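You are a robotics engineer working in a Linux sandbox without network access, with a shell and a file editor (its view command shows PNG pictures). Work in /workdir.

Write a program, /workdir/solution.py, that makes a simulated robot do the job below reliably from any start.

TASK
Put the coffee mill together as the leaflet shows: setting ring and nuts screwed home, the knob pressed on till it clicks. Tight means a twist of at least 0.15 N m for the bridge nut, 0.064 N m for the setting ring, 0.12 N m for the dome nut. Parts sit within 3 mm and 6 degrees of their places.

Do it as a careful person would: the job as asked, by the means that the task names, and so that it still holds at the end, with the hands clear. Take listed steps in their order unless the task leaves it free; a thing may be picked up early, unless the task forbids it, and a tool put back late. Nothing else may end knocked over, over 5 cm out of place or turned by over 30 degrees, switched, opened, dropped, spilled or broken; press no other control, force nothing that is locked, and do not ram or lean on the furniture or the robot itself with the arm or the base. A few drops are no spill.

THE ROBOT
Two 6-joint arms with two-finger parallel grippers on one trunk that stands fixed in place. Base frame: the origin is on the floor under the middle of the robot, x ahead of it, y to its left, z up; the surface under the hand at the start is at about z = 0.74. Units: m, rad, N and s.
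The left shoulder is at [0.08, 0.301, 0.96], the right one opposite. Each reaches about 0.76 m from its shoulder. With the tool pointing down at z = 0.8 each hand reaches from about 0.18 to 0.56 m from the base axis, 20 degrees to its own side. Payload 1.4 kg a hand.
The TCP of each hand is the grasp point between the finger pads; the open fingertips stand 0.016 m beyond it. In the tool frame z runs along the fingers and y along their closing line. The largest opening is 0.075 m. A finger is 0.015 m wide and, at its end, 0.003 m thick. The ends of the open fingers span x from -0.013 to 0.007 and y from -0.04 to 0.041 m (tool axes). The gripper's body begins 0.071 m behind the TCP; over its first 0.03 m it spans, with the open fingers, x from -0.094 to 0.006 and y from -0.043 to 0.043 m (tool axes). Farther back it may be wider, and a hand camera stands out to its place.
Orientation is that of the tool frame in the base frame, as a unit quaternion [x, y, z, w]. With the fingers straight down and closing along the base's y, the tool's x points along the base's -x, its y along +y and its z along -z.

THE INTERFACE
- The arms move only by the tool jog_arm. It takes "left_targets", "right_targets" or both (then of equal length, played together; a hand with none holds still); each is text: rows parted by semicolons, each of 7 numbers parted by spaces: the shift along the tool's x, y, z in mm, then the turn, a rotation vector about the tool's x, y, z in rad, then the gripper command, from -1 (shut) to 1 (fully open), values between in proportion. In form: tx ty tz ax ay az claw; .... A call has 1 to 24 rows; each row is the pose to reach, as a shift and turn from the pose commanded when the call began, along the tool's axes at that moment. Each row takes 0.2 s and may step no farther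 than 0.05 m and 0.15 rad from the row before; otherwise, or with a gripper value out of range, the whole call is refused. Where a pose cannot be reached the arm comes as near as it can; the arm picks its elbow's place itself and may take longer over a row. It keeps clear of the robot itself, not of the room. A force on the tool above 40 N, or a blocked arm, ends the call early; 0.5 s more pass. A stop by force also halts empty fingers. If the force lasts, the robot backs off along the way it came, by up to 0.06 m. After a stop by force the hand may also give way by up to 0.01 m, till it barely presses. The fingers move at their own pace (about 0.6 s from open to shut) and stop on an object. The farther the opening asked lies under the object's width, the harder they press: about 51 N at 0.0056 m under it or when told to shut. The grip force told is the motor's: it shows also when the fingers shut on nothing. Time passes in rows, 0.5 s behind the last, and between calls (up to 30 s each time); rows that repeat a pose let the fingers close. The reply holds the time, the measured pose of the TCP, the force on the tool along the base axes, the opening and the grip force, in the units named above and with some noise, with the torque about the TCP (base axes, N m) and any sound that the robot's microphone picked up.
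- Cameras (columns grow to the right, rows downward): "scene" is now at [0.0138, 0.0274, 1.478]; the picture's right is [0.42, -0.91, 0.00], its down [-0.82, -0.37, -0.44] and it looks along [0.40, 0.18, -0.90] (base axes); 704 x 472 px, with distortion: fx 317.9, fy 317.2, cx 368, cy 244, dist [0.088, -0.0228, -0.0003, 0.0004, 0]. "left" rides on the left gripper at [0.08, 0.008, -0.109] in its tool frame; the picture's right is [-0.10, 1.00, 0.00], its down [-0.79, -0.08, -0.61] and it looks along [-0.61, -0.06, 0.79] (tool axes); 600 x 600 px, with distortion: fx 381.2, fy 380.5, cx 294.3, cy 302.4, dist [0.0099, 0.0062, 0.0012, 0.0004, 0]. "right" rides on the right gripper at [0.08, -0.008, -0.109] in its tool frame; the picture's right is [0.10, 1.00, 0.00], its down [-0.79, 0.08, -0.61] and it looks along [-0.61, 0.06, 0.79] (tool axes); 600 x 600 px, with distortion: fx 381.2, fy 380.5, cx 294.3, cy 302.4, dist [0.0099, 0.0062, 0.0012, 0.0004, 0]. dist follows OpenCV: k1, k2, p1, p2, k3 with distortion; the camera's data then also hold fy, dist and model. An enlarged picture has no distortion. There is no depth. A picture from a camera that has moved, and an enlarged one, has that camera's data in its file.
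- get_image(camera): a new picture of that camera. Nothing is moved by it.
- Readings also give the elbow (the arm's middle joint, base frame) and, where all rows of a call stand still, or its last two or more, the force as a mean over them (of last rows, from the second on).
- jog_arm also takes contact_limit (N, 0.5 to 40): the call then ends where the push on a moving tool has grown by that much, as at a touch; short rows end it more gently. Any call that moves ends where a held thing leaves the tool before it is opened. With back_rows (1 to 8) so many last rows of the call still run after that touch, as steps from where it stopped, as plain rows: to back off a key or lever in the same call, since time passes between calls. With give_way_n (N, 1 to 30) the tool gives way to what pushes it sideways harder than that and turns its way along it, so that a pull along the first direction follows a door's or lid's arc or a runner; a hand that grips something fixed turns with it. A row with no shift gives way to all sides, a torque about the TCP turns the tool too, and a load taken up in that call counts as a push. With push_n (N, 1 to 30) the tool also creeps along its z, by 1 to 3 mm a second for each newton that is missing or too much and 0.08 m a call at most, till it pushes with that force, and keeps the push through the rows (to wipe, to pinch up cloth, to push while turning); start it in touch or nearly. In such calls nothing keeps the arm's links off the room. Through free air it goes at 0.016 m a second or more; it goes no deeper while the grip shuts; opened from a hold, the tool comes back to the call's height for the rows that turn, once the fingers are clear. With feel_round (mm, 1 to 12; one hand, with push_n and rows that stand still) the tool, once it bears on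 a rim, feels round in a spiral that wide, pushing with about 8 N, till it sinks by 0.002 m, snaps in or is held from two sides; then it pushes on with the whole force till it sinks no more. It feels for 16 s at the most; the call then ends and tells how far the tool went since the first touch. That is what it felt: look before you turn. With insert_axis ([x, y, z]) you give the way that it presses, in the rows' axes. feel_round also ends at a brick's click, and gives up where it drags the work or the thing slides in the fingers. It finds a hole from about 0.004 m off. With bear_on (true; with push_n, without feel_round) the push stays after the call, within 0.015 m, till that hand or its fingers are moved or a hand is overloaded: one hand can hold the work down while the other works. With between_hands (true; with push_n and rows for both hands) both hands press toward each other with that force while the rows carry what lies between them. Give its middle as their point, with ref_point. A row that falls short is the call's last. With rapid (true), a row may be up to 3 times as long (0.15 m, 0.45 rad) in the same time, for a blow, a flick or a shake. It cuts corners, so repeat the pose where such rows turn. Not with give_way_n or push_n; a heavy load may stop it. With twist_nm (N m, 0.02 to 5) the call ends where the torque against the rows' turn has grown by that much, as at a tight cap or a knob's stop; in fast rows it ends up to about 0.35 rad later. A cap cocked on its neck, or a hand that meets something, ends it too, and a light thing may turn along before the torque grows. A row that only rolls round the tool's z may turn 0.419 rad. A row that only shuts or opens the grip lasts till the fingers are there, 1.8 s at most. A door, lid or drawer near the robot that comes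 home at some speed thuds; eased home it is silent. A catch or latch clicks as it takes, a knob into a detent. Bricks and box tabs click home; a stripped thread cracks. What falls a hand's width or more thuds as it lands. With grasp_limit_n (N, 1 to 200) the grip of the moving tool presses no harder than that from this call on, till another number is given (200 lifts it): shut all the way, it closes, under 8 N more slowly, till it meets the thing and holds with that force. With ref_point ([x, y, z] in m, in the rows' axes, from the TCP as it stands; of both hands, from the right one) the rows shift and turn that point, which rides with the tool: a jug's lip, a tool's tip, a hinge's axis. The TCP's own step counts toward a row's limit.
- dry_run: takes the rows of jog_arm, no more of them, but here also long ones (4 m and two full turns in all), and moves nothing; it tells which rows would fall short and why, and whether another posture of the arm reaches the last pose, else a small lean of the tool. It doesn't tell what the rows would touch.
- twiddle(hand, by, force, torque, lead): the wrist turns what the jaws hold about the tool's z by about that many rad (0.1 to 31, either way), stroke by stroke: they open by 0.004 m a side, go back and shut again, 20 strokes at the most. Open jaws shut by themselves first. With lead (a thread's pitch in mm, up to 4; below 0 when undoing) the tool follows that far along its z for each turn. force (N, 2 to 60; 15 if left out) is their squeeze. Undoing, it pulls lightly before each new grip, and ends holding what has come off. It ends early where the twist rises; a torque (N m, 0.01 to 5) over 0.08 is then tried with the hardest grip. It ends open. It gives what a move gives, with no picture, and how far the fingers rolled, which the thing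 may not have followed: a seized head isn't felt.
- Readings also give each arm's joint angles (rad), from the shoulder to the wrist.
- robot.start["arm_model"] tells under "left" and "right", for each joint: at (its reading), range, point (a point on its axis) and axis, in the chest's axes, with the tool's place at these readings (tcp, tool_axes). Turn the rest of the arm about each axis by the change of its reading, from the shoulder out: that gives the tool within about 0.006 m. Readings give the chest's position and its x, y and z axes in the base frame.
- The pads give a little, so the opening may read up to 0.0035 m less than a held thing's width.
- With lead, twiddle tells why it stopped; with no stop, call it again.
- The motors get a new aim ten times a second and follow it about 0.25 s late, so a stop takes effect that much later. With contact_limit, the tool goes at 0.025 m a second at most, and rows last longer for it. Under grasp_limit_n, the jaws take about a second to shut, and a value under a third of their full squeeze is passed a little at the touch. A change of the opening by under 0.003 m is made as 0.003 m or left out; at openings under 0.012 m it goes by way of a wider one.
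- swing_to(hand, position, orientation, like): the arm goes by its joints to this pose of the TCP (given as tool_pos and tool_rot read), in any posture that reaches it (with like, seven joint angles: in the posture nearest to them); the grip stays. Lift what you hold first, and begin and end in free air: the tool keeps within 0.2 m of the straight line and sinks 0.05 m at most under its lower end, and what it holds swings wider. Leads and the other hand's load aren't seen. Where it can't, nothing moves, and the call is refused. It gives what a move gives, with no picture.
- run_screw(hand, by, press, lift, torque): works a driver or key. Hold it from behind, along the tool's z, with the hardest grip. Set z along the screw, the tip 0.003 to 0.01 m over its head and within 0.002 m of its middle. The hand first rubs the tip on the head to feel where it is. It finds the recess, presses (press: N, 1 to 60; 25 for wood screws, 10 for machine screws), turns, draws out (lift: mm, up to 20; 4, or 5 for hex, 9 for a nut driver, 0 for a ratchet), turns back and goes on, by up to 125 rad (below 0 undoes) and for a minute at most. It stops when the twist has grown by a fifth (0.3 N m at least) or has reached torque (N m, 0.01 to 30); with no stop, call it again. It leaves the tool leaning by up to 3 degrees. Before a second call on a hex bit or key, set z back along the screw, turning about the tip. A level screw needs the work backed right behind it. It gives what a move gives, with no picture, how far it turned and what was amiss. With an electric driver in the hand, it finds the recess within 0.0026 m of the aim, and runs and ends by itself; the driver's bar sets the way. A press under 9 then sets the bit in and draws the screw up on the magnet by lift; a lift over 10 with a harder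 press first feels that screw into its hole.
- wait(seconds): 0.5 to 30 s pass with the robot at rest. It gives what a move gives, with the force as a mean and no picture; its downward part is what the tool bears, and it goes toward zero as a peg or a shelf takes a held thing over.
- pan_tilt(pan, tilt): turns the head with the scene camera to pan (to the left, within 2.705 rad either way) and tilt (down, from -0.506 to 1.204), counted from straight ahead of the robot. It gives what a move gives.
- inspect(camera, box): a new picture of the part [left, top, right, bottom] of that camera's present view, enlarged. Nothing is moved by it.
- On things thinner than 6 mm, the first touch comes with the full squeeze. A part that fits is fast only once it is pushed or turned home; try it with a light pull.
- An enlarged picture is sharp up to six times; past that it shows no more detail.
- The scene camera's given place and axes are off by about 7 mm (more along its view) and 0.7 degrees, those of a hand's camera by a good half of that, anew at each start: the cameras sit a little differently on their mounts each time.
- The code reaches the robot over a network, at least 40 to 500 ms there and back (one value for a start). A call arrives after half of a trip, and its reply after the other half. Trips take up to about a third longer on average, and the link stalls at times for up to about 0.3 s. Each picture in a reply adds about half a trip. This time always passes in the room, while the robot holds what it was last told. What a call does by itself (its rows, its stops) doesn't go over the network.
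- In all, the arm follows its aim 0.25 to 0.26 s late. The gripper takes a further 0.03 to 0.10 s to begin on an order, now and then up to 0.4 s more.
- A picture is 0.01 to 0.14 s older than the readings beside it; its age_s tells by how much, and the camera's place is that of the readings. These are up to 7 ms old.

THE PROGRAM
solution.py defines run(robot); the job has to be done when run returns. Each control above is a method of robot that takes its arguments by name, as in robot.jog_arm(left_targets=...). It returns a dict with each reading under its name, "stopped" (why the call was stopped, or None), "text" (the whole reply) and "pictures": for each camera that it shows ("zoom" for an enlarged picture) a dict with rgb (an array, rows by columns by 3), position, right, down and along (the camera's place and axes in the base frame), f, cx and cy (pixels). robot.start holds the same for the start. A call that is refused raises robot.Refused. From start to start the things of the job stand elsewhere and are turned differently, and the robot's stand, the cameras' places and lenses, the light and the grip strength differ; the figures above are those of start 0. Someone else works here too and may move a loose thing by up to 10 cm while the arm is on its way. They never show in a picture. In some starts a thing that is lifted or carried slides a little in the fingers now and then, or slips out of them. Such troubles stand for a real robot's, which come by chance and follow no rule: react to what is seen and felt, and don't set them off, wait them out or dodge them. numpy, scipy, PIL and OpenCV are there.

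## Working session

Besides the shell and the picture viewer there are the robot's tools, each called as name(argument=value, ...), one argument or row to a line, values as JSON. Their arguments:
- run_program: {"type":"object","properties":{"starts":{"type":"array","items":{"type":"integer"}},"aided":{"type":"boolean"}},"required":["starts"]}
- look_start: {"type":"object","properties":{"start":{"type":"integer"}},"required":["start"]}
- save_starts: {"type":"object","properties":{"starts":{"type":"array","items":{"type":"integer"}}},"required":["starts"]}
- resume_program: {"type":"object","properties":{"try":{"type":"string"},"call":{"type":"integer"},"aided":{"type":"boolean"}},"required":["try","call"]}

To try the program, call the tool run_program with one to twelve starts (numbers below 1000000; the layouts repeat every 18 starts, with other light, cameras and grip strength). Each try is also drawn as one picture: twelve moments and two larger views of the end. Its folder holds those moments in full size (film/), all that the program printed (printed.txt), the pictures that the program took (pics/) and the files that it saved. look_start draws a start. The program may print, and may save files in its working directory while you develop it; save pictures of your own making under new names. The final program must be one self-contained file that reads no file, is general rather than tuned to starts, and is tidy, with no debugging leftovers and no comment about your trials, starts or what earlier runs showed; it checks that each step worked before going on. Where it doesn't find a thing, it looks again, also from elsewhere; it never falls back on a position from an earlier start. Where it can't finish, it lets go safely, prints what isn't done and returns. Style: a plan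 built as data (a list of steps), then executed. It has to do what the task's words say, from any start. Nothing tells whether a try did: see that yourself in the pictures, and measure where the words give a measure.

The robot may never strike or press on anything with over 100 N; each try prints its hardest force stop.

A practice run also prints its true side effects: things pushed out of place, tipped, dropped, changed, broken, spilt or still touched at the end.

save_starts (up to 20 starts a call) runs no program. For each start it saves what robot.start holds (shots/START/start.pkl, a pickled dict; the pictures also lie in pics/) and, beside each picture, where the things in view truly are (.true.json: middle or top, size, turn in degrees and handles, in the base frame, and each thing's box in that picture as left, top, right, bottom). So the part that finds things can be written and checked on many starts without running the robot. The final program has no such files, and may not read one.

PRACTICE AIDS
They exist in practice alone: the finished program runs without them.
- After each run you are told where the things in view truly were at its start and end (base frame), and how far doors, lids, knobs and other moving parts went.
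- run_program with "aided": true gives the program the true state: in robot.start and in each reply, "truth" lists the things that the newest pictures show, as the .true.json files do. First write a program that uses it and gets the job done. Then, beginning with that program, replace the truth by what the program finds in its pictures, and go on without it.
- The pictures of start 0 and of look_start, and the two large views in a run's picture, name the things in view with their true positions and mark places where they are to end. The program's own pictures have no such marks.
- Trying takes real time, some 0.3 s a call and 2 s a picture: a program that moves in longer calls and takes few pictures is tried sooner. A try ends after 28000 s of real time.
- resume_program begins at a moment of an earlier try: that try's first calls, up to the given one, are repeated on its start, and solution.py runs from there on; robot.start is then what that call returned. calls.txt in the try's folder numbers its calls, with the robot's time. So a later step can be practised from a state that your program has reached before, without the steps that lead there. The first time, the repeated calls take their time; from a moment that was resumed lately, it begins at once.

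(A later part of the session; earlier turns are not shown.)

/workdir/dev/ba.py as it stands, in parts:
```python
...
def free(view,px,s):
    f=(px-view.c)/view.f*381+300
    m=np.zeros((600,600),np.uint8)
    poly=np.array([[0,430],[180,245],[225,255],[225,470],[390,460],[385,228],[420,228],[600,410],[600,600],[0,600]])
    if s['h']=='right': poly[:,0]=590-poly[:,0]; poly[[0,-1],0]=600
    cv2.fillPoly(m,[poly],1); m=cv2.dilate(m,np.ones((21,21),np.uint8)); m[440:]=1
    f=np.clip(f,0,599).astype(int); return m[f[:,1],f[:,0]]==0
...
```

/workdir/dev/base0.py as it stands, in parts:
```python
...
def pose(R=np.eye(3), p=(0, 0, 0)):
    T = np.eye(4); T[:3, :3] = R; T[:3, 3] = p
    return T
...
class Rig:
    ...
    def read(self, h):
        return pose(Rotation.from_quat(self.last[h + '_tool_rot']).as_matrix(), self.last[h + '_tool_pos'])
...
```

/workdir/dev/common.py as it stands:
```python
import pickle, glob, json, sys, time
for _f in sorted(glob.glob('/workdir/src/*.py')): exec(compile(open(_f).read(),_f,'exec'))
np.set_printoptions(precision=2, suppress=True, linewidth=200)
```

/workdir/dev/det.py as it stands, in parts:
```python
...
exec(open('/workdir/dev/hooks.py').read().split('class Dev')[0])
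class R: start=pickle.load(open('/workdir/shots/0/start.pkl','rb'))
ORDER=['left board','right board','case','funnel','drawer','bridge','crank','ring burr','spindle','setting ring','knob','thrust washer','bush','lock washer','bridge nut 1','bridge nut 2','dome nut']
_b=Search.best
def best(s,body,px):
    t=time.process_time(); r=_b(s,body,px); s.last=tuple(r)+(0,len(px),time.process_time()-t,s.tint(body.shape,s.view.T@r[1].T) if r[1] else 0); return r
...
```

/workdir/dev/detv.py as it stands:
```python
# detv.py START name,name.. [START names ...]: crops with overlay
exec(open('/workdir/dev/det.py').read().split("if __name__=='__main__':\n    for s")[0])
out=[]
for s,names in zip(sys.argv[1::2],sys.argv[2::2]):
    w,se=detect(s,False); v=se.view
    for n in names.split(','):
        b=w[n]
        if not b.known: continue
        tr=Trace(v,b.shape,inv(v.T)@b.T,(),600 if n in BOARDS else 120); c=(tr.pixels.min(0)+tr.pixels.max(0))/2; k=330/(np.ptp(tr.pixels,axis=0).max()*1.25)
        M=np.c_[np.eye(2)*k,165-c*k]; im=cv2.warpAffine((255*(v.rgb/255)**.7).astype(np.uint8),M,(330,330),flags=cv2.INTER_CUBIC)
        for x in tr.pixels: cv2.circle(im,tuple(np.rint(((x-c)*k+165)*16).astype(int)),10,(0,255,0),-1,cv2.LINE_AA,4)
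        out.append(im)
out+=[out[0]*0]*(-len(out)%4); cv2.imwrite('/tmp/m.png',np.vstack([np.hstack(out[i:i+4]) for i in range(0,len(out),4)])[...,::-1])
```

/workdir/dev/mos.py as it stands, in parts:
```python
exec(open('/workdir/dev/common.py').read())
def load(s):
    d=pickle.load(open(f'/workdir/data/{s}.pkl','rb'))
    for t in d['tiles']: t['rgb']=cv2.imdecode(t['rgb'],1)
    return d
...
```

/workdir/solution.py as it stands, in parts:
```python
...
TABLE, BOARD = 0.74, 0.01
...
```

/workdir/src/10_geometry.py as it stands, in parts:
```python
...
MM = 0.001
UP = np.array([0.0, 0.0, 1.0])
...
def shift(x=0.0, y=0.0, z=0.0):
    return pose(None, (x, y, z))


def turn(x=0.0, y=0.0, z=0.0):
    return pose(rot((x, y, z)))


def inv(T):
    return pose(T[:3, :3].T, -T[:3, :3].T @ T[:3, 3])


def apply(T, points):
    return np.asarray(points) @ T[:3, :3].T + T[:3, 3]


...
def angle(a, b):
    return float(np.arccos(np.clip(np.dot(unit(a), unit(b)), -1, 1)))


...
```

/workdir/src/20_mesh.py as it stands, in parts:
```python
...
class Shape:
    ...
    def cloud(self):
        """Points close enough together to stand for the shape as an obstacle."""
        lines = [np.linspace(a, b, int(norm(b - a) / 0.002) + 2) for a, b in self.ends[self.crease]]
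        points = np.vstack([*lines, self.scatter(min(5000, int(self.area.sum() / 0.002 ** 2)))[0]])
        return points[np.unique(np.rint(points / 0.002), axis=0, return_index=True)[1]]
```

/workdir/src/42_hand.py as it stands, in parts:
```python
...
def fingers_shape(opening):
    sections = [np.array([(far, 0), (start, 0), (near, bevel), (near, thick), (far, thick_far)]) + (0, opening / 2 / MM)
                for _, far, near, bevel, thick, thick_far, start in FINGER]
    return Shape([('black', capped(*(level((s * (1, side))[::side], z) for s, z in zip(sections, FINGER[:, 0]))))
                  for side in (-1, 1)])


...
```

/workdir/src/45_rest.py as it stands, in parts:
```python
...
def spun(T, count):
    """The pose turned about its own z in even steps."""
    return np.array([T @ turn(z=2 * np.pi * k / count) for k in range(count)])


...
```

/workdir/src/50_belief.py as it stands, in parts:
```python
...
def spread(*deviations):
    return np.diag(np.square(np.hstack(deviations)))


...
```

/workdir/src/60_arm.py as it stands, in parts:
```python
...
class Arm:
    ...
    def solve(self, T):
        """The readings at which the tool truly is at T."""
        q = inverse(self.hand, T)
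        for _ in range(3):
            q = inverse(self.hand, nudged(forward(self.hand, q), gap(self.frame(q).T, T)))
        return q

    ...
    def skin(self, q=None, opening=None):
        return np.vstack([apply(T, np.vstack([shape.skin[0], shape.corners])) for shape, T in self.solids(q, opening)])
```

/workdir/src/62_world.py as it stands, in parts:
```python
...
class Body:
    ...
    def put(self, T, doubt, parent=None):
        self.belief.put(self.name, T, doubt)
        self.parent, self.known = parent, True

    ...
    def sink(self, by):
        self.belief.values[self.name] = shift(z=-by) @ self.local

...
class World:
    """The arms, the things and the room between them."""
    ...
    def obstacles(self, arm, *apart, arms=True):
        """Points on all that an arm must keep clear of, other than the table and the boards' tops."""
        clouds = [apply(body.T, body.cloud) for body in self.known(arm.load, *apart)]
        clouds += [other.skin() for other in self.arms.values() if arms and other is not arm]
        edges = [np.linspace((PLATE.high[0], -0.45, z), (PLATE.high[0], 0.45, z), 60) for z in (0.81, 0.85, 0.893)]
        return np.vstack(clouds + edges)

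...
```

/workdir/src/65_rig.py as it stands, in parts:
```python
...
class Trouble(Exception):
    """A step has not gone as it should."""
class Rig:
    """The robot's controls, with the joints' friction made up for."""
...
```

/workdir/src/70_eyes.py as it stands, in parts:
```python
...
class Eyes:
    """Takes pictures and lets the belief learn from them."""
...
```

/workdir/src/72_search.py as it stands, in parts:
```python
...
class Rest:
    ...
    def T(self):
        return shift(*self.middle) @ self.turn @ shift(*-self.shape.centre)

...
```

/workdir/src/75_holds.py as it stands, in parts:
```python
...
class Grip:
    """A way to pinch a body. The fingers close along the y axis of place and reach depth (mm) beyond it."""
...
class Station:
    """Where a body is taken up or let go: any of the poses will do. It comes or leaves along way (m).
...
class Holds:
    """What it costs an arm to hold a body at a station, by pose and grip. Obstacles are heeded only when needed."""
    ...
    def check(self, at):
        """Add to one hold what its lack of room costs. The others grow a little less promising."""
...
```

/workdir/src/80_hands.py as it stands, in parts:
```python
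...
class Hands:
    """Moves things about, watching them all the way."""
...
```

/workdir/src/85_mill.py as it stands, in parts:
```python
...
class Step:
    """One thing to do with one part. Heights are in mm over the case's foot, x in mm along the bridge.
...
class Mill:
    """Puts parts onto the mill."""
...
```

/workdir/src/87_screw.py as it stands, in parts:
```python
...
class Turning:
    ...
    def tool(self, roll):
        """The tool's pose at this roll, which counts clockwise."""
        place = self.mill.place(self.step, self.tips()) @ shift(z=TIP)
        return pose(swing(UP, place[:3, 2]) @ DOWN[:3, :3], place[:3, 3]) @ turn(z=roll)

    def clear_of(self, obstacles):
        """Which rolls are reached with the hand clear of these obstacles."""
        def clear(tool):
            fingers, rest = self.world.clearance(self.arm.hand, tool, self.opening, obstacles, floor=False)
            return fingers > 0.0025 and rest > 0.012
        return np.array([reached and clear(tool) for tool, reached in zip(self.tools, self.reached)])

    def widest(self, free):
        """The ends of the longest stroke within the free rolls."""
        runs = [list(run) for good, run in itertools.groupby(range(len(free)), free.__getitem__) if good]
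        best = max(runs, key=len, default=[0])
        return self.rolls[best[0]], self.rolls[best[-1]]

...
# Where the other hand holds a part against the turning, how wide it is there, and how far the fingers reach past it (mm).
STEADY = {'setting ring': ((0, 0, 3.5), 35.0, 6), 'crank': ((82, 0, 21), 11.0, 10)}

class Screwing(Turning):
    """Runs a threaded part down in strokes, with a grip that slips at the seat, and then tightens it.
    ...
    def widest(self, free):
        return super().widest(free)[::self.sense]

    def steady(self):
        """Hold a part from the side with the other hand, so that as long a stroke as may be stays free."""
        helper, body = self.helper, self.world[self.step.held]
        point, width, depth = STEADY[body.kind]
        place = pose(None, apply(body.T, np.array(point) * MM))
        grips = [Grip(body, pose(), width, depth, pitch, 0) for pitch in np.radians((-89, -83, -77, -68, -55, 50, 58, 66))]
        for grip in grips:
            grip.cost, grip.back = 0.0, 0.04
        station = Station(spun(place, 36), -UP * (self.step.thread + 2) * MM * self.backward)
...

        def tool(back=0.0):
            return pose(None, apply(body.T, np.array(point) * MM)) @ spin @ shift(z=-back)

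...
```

```bash
cd /workdir
python3 - <<'E'
s=open('/workdir/src/87_screw.py').read()
a=s.index("    def steady(self):"); b=s.index("        def tool(back=0.0):")
s=s[:a]+'''    def side_hold(self):
        """The other hand's grip, and its pose against the point it holds, that leave the longest stroke free."""
        helper, body = self.helper, self.world[self.step.held]
        point, width, depth = STEADY[body.kind]
        place = pose(None, apply(body.T, np.array(point) * MM))
        grips = [Grip(body, pose(), width, depth, pitch, 0) for pitch in np.radians((-89, -83, -77, -68, -55, 50, 58, 66))]
        for grip in grips:
            grip.cost, grip.back = 0.0, 0.04
        station = Station(spun(place, 36), -UP * (self.step.thread + 2) * MM * self.backward)
        holds = Holds(self.world, helper, station, grips, self.world.obstacles(helper, arms=False))
        if body.kind == 'crank':
            holds.costs[np.abs(holds.tools[..., :3, 1] @ body.T[:3, 1]) < 0.62] = np.inf
        strokes, fingers = {}, fingers_shape(width * MM).cloud()
        while (at := holds.best()) not in strokes:
            if at is None:
                raise Trouble(f'the {body.name} cannot be held from the side')
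            hand = np.vstack([apply(holds.tools[at], fingers), helper.skin(helper.solve(holds.tools[at]), width * MM)])
            strokes[at] = self.widest(self.clear_of(hand))
            holds.costs[at] += 6 / (np.ptp(strokes[at]) + 0.3) - 1.3 if np.ptp(strokes[at]) > 0.55 else np.inf
        self.first, self.last = strokes[at]
        return grips[at[1]], inv(place) @ holds.tools[at]

    def steady(self):
        """Hold a part from the side with the other hand."""
        helper, body = self.helper, self.world[self.step.held]
        point = STEADY[body.kind][0]
        grip, spin = self.side_hold()

'''+s[b:]
open('/workdir/src/87_screw.py','w').write(s)
E
cat > dev/two.py <<'E'
exec(open('/workdir/dev/common.py').read())
class R: start=pickle.load(open('/workdir/shots/0/start.pkl','rb'))
w=World(R.start); rig=Rig(R,w); eyes=Eyes(rig); m=Mill(Hands(rig,eyes)); D=spread([1e-3]*6)
for x in (.27,.33,.39,.45,.5):
  for y in (0,.08,.16,.24):
    for b in w.bodies.values(): b.known=False
    c=w['case']; c.put(shift(x,y,TABLE)@turn(z=.6),D)
    for n,z,dx in (('ring burr',62,0),('spindle',53,0),('funnel',72,0),('bridge',108,0),('bush',110,0),('bridge nut 1',116,51),('bridge nut 2',116,-51),('thrust washer',125,0),('setting ring',132,0)): w[n].put(shift(dx*MM,0,z*MM),D,c)
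    def ev(st):
        try:
            s=Screwing(m,st); g,sp=s.side_hold(); return f'{abs(s.last-s.first):.1f}/{np.degrees(angle(sp[:3,2],-UP)):2.0f}'
        except Trouble: return '  --  '
    out=[ev(Step('screw','setting ring',127,guide='spindle',thread=5.5,pitch=1.25,torque=.115,held='setting ring'))]
    w['setting ring'].sink(.005); w['dome nut'].put(shift(0,0,.153),D,c)
    for a in (-150,-120,-90,-60,-30):
        w['crank'].put(shift(0,0,.138)@turn(z=np.radians(a)-.6),D,c); out.append(ev(Step('screw','dome nut',147.5,guide='spindle',thread=5.5,pitch=1.0,torque=.19,held='crank')))
    print(x,y,f'L{np.hypot(x-.06,y-.3):.2f} R{np.hypot(x-.06,y+.3):.2f}',*out,flush=True)
E
time timeout 550 python3 dev/two.py
```

```text
0.27 0 L0.37 R0.37   --     --   3.8/58 3.9/50 4.0/50 4.0/58
0.27 0.08 L0.30 R0.43   --     --   1.6/77 4.2/58 4.2/50 4.2/58
0.27 0.16 L0.25 R0.51 0.7/89   --   2.5/83 4.1/58 4.1/50 4.2/58
0.27 0.24 L0.22 R0.58 1.0/89   --   4.3/83 3.8/58 3.9/50 4.3/83
0.33 0 L0.40 R0.40   --   0.7/55 3.7/58 3.8/50 4.1/50 4.1/58
0.33 0.08 L0.35 R0.47 1.5/83 1.1/68 3.9/66 4.1/58 4.1/50 4.1/58
0.33 0.16 L0.30 R0.53 1.5/83 2.7/83 4.1/77 3.9/58 4.0/50 4.1/58
0.33 0.24 L0.28 R0.60 1.5/83 3.0/83 4.1/77 4.1/77 3.7/50 4.1/89
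0.39 0 L0.45 R0.45 1.5/83 0.8/50 1.3/58 1.3/50 1.3/50 1.3/50
0.39 0.08 L0.40 R0.50 1.5/83 2.6/83 3.9/66 4.1/58 4.0/50 4.1/58
0.39 0.16 L0.36 R0.57 1.6/83 4.1/83 4.1/77 4.0/58 3.8/50 4.1/58
0.39 0.24 L0.34 R0.63 1.6/83 4.1/83 4.1/77 4.1/77 4.1/77 4.1/89
0.45 0 L0.49 R0.49   --     --     --     --     --     --  
0.45 0.08 L0.45 R0.54 1.5/83 1.2/58 1.3/58 1.3/50 1.3/58 1.2/50
0.45 0.16 L0.41 R0.60 1.6/83 4.1/77 4.1/77 3.9/58 4.1/83 2.2/89
0.45 0.24 L0.39 R0.67 1.8/89 4.0/77 4.0/77 4.0/77 4.0/83 2.3/89
0.5 0 L0.53 R0.53   --     --     --     --     --     --  
0.5 0.08 L0.49 R0.58   --     --     --     --     --     --  
0.5 0.16 L0.46 R0.64 0.9/89 0.8/68 0.8/77 0.8/77 0.8/83 0.8/89
0.5 0.24 L0.44 R0.70 1.6/83 1.4/77 1.4/77 1.4/77 1.4/83   --  
real	3m33.566s
user	3m33.664s
sys	0m0.052s
```

```bash
cd /workdir && cat > /tmp/t2.py <<'E'
exec(open('/workdir/dev/two.py').read().split('for x in')[0])
for x,y in ((.33,0),(.36,.04),(.36,.12)):
    c=w['case']; c.put(shift(x,y,TABLE)@turn(z=.6),D)
    for n,z,dx in (('ring burr',62,0),('spindle',53,0),('funnel',72,0),('bridge',108,0),('bush',110,0),('bridge nut 1',116,51),('bridge nut 2',116,-51),('thrust washer',125,0),('setting ring',132,0)): w[n].put(shift(dx*MM,0,z*MM),D,c)
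    s=Screwing(m,Step('screw','setting ring',127,guide='spindle',thread=5.5,pitch=1.25,torque=.115,held='setting ring'))
    helper,body=s.helper,w['setting ring']; point,width,depth=STEADY[body.kind]; place=pose(None,apply(body.T,np.array(point)*MM))
    P=(-89,-83,-77,-68,-55,45,50,58,66,75,89); grips=[Grip(body,pose(),width,depth,p,0) for p in np.radians(P)]
    for g in grips: g.cost,g.back=0,.04
    H=Holds(w,helper,Station(spun(place,36),-UP*.0075),grips,w.obstacles(helper,arms=False)); fingers=fingers_shape(width*MM).cloud()
    print(x,y,''.join(f'{a:5d}' for a in range(-170,0,10)))
    for j,p in enumerate(P):
        row={}
        for i in range(36):
            at=i,j; T=H.tools[at]; az=int(round(np.degrees(np.arctan2(-T[1,2],-T[0,2])),-1))
            if np.isinf(H.costs[at]): row[az]='.'; continue
            H.check(at); ok=np.isfinite(H.costs[at])
            hand=np.vstack([apply(T,fingers),helper.skin(helper.solve(T),width*MM)]); row[az]=('' if ok else 'x')+f'{np.ptp(s.widest(s.clear_of(hand))):.1f}'
        print(f'{p:8d}',''.join(f'{row[a]:>5s}' for a in range(-170,0,10)))
E
python3 /tmp/t2.py
```

```text
0.33 0  -170 -160 -150 -140 -130 -120 -110 -100  -90  -80  -70  -60  -50  -40  -30  -20  -10
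     -89     .    .    .    .    .    .    .    .    .  0.4    .    .    .    .    .    .    .
     -83  x1.5 x1.6    .    .    .    . x0.8 x0.6 x0.4  0.3  0.1    .    .    .    .    .    .
     -77  x0.0 x0.0 x0.0 x0.0    . x0.0 x0.0 x0.0  0.0  0.0  0.0 x0.0    .    .    .    .    .
     -68  x0.0 x0.0 x0.0 x0.0 x0.0  0.0  0.0  0.0  0.0  0.0  0.0  0.0    .    .    .    .    .
     -55  x0.0 x0.0 x0.0 x0.0  0.0  0.0  0.0  0.0  0.0  0.0  0.0  0.0  0.0    .    .    .    .
      45     .    .    .    .    .    .    .    .    .  0.0  0.0  0.0  0.0 x0.0    .    .    .
      50     .    .    .    .    .    .    .    .    .  0.0  0.0  0.0  0.0 x0.0    .    .    .
      58     .    .    .    .    .    .    .    .    .  0.0  0.0  0.0  0.0    .    .    .    .
      66     .    .    .    .    .    .    .    .    .    . x0.8 x0.9 x0.7    .    .    .    .
      75     .    .    .    .    .    .    .    .    .    . x1.2 x1.1    .    .    .    .    .
      89     .    .    .    .    .    .    .    .    .    .    .    .    .    .    .    .    .
0.36 0.04  -170 -160 -150 -140 -130 -120 -110 -100  -90  -80  -70  -60  -50  -40  -30  -20  -10
     -89  x1.8    .    .    .    .    .    .    . x0.7  0.5 x0.3    .    .    .    .    .    .
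     -83  x1.6  1.6  1.5  1.4 x1.3 x1.1 x0.9 x0.7 x0.6  0.4  0.2 x0.0    .    .    .    .    .
     -77  x0.0 x0.0  0.0  0.0  0.0  0.0  0.0 x0.0  0.0  0.0  0.0 x0.0    .    .    .    .    .
     -68  x0.0 x0.0  0.0  0.0  0.0  0.0  0.0  0.0  0.0  0.0  0.0  0.0 x0.0    .    .    .    .
     -55  x0.0 x0.0  0.0  0.0  0.0  0.0  0.0  0.0  0.0  0.0  0.0  0.0  0.0    .    .    .    .
      45     .    .    .    .    .    .    .    .    .  0.0  0.0  0.0  0.0 x0.0    .    .    .
      50     .    .    .    .    .    .    .    .    .    .  0.0  0.0  0.0    .    .    .    .
      58     .    .    .    .    .    .    .    .    .    .  0.0  0.0 x0.0    .    .    .    .
      66     .    .    .    .    .    .    .    .    .    . x0.8 x0.9 x0.8    .    .    .    .
      75     .    .    .    .    .    .    .    .    .    . x1.2 x1.2    .    .    .    .    .
      89     .    .    .    .    .    .    .    .    .    .    .    .    .    .    .    .    .
0.36 0.12  -170 -160 -150 -140 -130 -120 -110 -100  -90  -80  -70  -60  -50  -40  -30  -20  -10
     -89  x1.8 x1.8 x1.8 x1.7 x1.5 x1.4 x1.2 x1.0 x0.8  0.7  0.5 x0.3    .    .    .    .    .
     -83  x1.5  1.5  1.6  1.6  1.4 x1.2 x1.1 x0.9 x0.7  0.5  0.4  0.2    .    .    .    .    .
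     -77  x0.0 x0.0  0.0  0.0  0.0  0.0  0.0 x0.0  0.0  0.0  0.0  0.0    .    .    .    .    .
     -68  x0.0 x0.0  0.0  0.0  0.0  0.0  0.0  0.0  0.0  0.0  0.0  0.0 x0.0    .    .    .    .
     -55  x0.0 x0.0  0.0  0.0  0.0  0.0  0.0  0.0  0.0  0.0  0.0  0.0  0.0    .    .    .    .
      45     .    .    .    .    .    .    .    .    .    .  0.0  0.0  0.0    .    .    .    .
      50     .    .    .    .    .    .    .    .    .    .  0.0  0.0  0.0    .    .    .    .
      58     .    .    .    .    .    .    .    .    .    .    .  0.0  0.0    .    .    .    .
      66     .    .    .    .    .    .    .    .    .    .    . x0.8 x0.9    .    .    .    .
      75     .    .    .    .    .    .    .    .    .    .    . x1.2 x1.2    .    .    .    .
      89     .    .    .    .    .    .    .    .    .    .    .    .    .    .    .    .    .
```

```bash
cd /workdir && sed -i "s/'setting ring': ((0, 0, 3.5), 35.0, 6)/'setting ring': ((0, 0, 1.5), 35.0, 4.5)/" src/87_screw.py && sed -i 's/P=(-89,-83,-77,-68,-55,45,50,58,66,75,89)/P=(-89,-83,-77,-70,58,66)/; s/((.33,0),(.36,.04),(.36,.12))/((.33,0),(.3,.07),(.36,.12))/' /tmp/t2.py && python3 /tmp/t2.py
```

```text
0.33 0  -170 -160 -150 -140 -130 -120 -110 -100  -90  -80  -70  -60  -50  -40  -30  -20  -10
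     -89     .    .    .    .    .    .    .    .    .  1.2    .    .    .    .    .    .    .
     -83  x1.9 x1.8    .    .    .    . x1.0 x0.8 x0.6  0.4  0.3    .    .    .    .    .    .
     -77  x0.0 x0.0 x0.0 x0.0    . x0.0 x0.0 x0.0 x0.0  0.0  0.0 x0.0    .    .    .    .    .
     -70  x0.0 x0.0 x0.0 x0.0 x0.0 x0.0  0.0  0.0  0.0  0.0  0.0  0.0    .    .    .    .    .
      58     .    .    .    .    .    .    .    .    . x0.0  0.0  0.0  0.0    .    .    .    .
      66     .    .    .    .    .    .    .    .    .    . x0.9 x0.9 x0.7    .    .    .    .
0.3 0.07  -170 -160 -150 -140 -130 -120 -110 -100  -90  -80  -70  -60  -50  -40  -30  -20  -10
     -89  x2.8    .    .    .    .    .    .    .    .  1.3  1.1 x0.9    .    .    .    .    .
     -83  x1.9 x1.9 x1.7 x1.6 x1.4 x1.2 x1.1 x0.9 x0.7  0.5  0.4  0.2    .    .    .    .    .
     -77  x0.0 x0.0 x0.0 x0.0 x0.0 x0.0 x0.0 x0.0 x0.0  0.0  0.0  0.0 x0.0    .    .    .    .
     -70  x0.0 x0.0 x0.0 x0.0 x0.0  0.0  0.0  0.0  0.0  0.0  0.0  0.0  0.0    .    .    .    .
      58     .    .    .    .    .    .    .    .    .    .  0.0  0.0  0.0 x0.0    .    .    .
      66     .    .    .    .    .    .    .    .    .    .    . x0.9 x0.8 x0.8    .    .    .
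0.36 0.12  -170 -160 -150 -140 -130 -120 -110 -100  -90  -80  -70  -60  -50  -40  -30  -20  -10
     -89  x3.0 x2.9 x2.7 x2.5 x2.3 x2.2 x2.0 x1.8 x1.6  1.5  1.3 x1.1    .    .    .    .    .
     -83  x1.9  1.9  1.9  1.8  1.6 x1.4 x1.2 x1.1 x0.9  0.7  0.6  0.4    .    .    .    .    .
     -77  x0.0 x0.0  0.0  0.0  0.0  0.0 x0.0 x0.0 x0.0  0.0  0.0  0.0    .    .    .    .    .
     -70  x0.0 x0.0  0.0  0.0  0.0  0.0  0.0  0.0  0.0  0.0  0.0  0.0 x0.0    .    .    .    .
      58     .    .    .    .    .    .    .    .    .    .    .  0.0 x0.0    .    .    .    .
      66     .    .    .    .    .    .    .    .    .    .    . x0.9 x0.9    .    .    .    .
```

```bash
cd /workdir && sed -i 's/P=(-89,-83,-77,-70,58,66)/P=(-92,-89,-86,-83,-80)/; s/g.cost,g.back=0,.04/g.cost,g.back=0,.003/; s/Station(spun(place,36),-UP\*.0075)/Station(spun(shift(z=-.006)@place,36),UP*.04)/; s/hand=np.vstack/T=shift(z=.006)@T; hand=np.vstack/; s/(.3,.07),/(.3,.07),(.36,.04),/' /tmp/t2.py && python3 /tmp/t2.py
```

```text
0.33 0  -170 -160 -150 -140 -130 -120 -110 -100  -90  -80  -70  -60  -50  -40  -30  -20  -10
     -92     .    .    .    .    .    .    .    .    .    .    .    .    .    .    .    .    .
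     -89     .    .    .    .    .    .    .    .    .  1.2    .    .    .    .    .    .    .
     -86  x2.3    .    .    .    .    .    .    . x0.9  0.7  0.5    .    .    .    .    .    .
     -83  x1.9 x1.8    .    .    .    . x1.0 x0.8 x0.6  0.4  0.3    .    .    .    .    .    .
     -80   1.5  1.4  1.5    .    .    . x0.8 x0.6 x0.4  0.2  0.1    .    .    .    .    .    .
0.3 0.07  -170 -160 -150 -140 -130 -120 -110 -100  -90  -80  -70  -60  -50  -40  -30  -20  -10
     -92     .    .    .    .    .    .    .    .    .    .    .    .    .    .    .    .    .
     -89  x2.8    .    .    .    .    .    .    .    .  1.3  1.1  0.9    .    .    .    .    .
     -86  x2.4 x2.2 x2.0    .    .    .    .    . x1.0  0.8  0.6  0.4    .    .    .    .    .
     -83  x1.9 x1.9 x1.7 x1.6 x1.4 x1.2 x1.1 x0.9 x0.7  0.5  0.4  0.2    .    .    .    .    .
     -80  x1.5 x1.5 x1.4 x1.4  1.2  1.0 x0.8 x0.7 x0.5  0.3  0.1  0.0    .    .    .    .    .
0.36 0.04  -170 -160 -150 -140 -130 -120 -110 -100  -90  -80  -70  -60  -50  -40  -30  -20  -10
     -92     .    .    .    .    .    .    .    .    .    .    .    .    .    .    .    .    .
     -89  x2.9    .    .    .    .    .    .    . x1.5  1.3  1.1    .    .    .    .    .    .
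     -86  x2.4 x2.2    .    .    .    . x1.3 x1.2 x1.0  0.8  0.6    .    .    .    .    .    .
     -83  x1.9  1.9  1.8  1.6  1.4 x1.3 x1.1 x0.9 x0.7  0.6  0.4 x0.2    .    .    .    .    .
     -80   1.5  1.4  1.5  1.4  1.2  1.0 x0.9 x0.7 x0.5  0.3  0.2  0.0    .    .    .    .    .
0.36 0.12  -170 -160 -150 -140 -130 -120 -110 -100  -90  -80  -70  -60  -50  -40  -30  -20  -10
     -92  x3.1 x3.0    .    .    .    .    .    . x1.7  1.6  1.4    .    .    .    .    .    .
     -89  x3.0 x2.9 x2.7 x2.5 x2.3 x2.2 x2.0 x1.8 x1.6  1.5  1.3  1.1    .    .    .    .    .
     -86  x2.5 x2.4 x2.2  2.0  1.9 x1.7 x1.5 x1.3 x1.2  1.0  0.8  0.6    .    .    .    .    .
     -83  x1.9  1.9  1.9  1.8  1.6 x1.4 x1.2 x1.1 x0.9  0.7  0.6  0.4    .    .    .    .    .
     -80   1.5  1.5  1.4  1.5  1.4  1.2 x1.0 x0.9 x0.7  0.5  0.3  0.2    .    .    .    .    .
```

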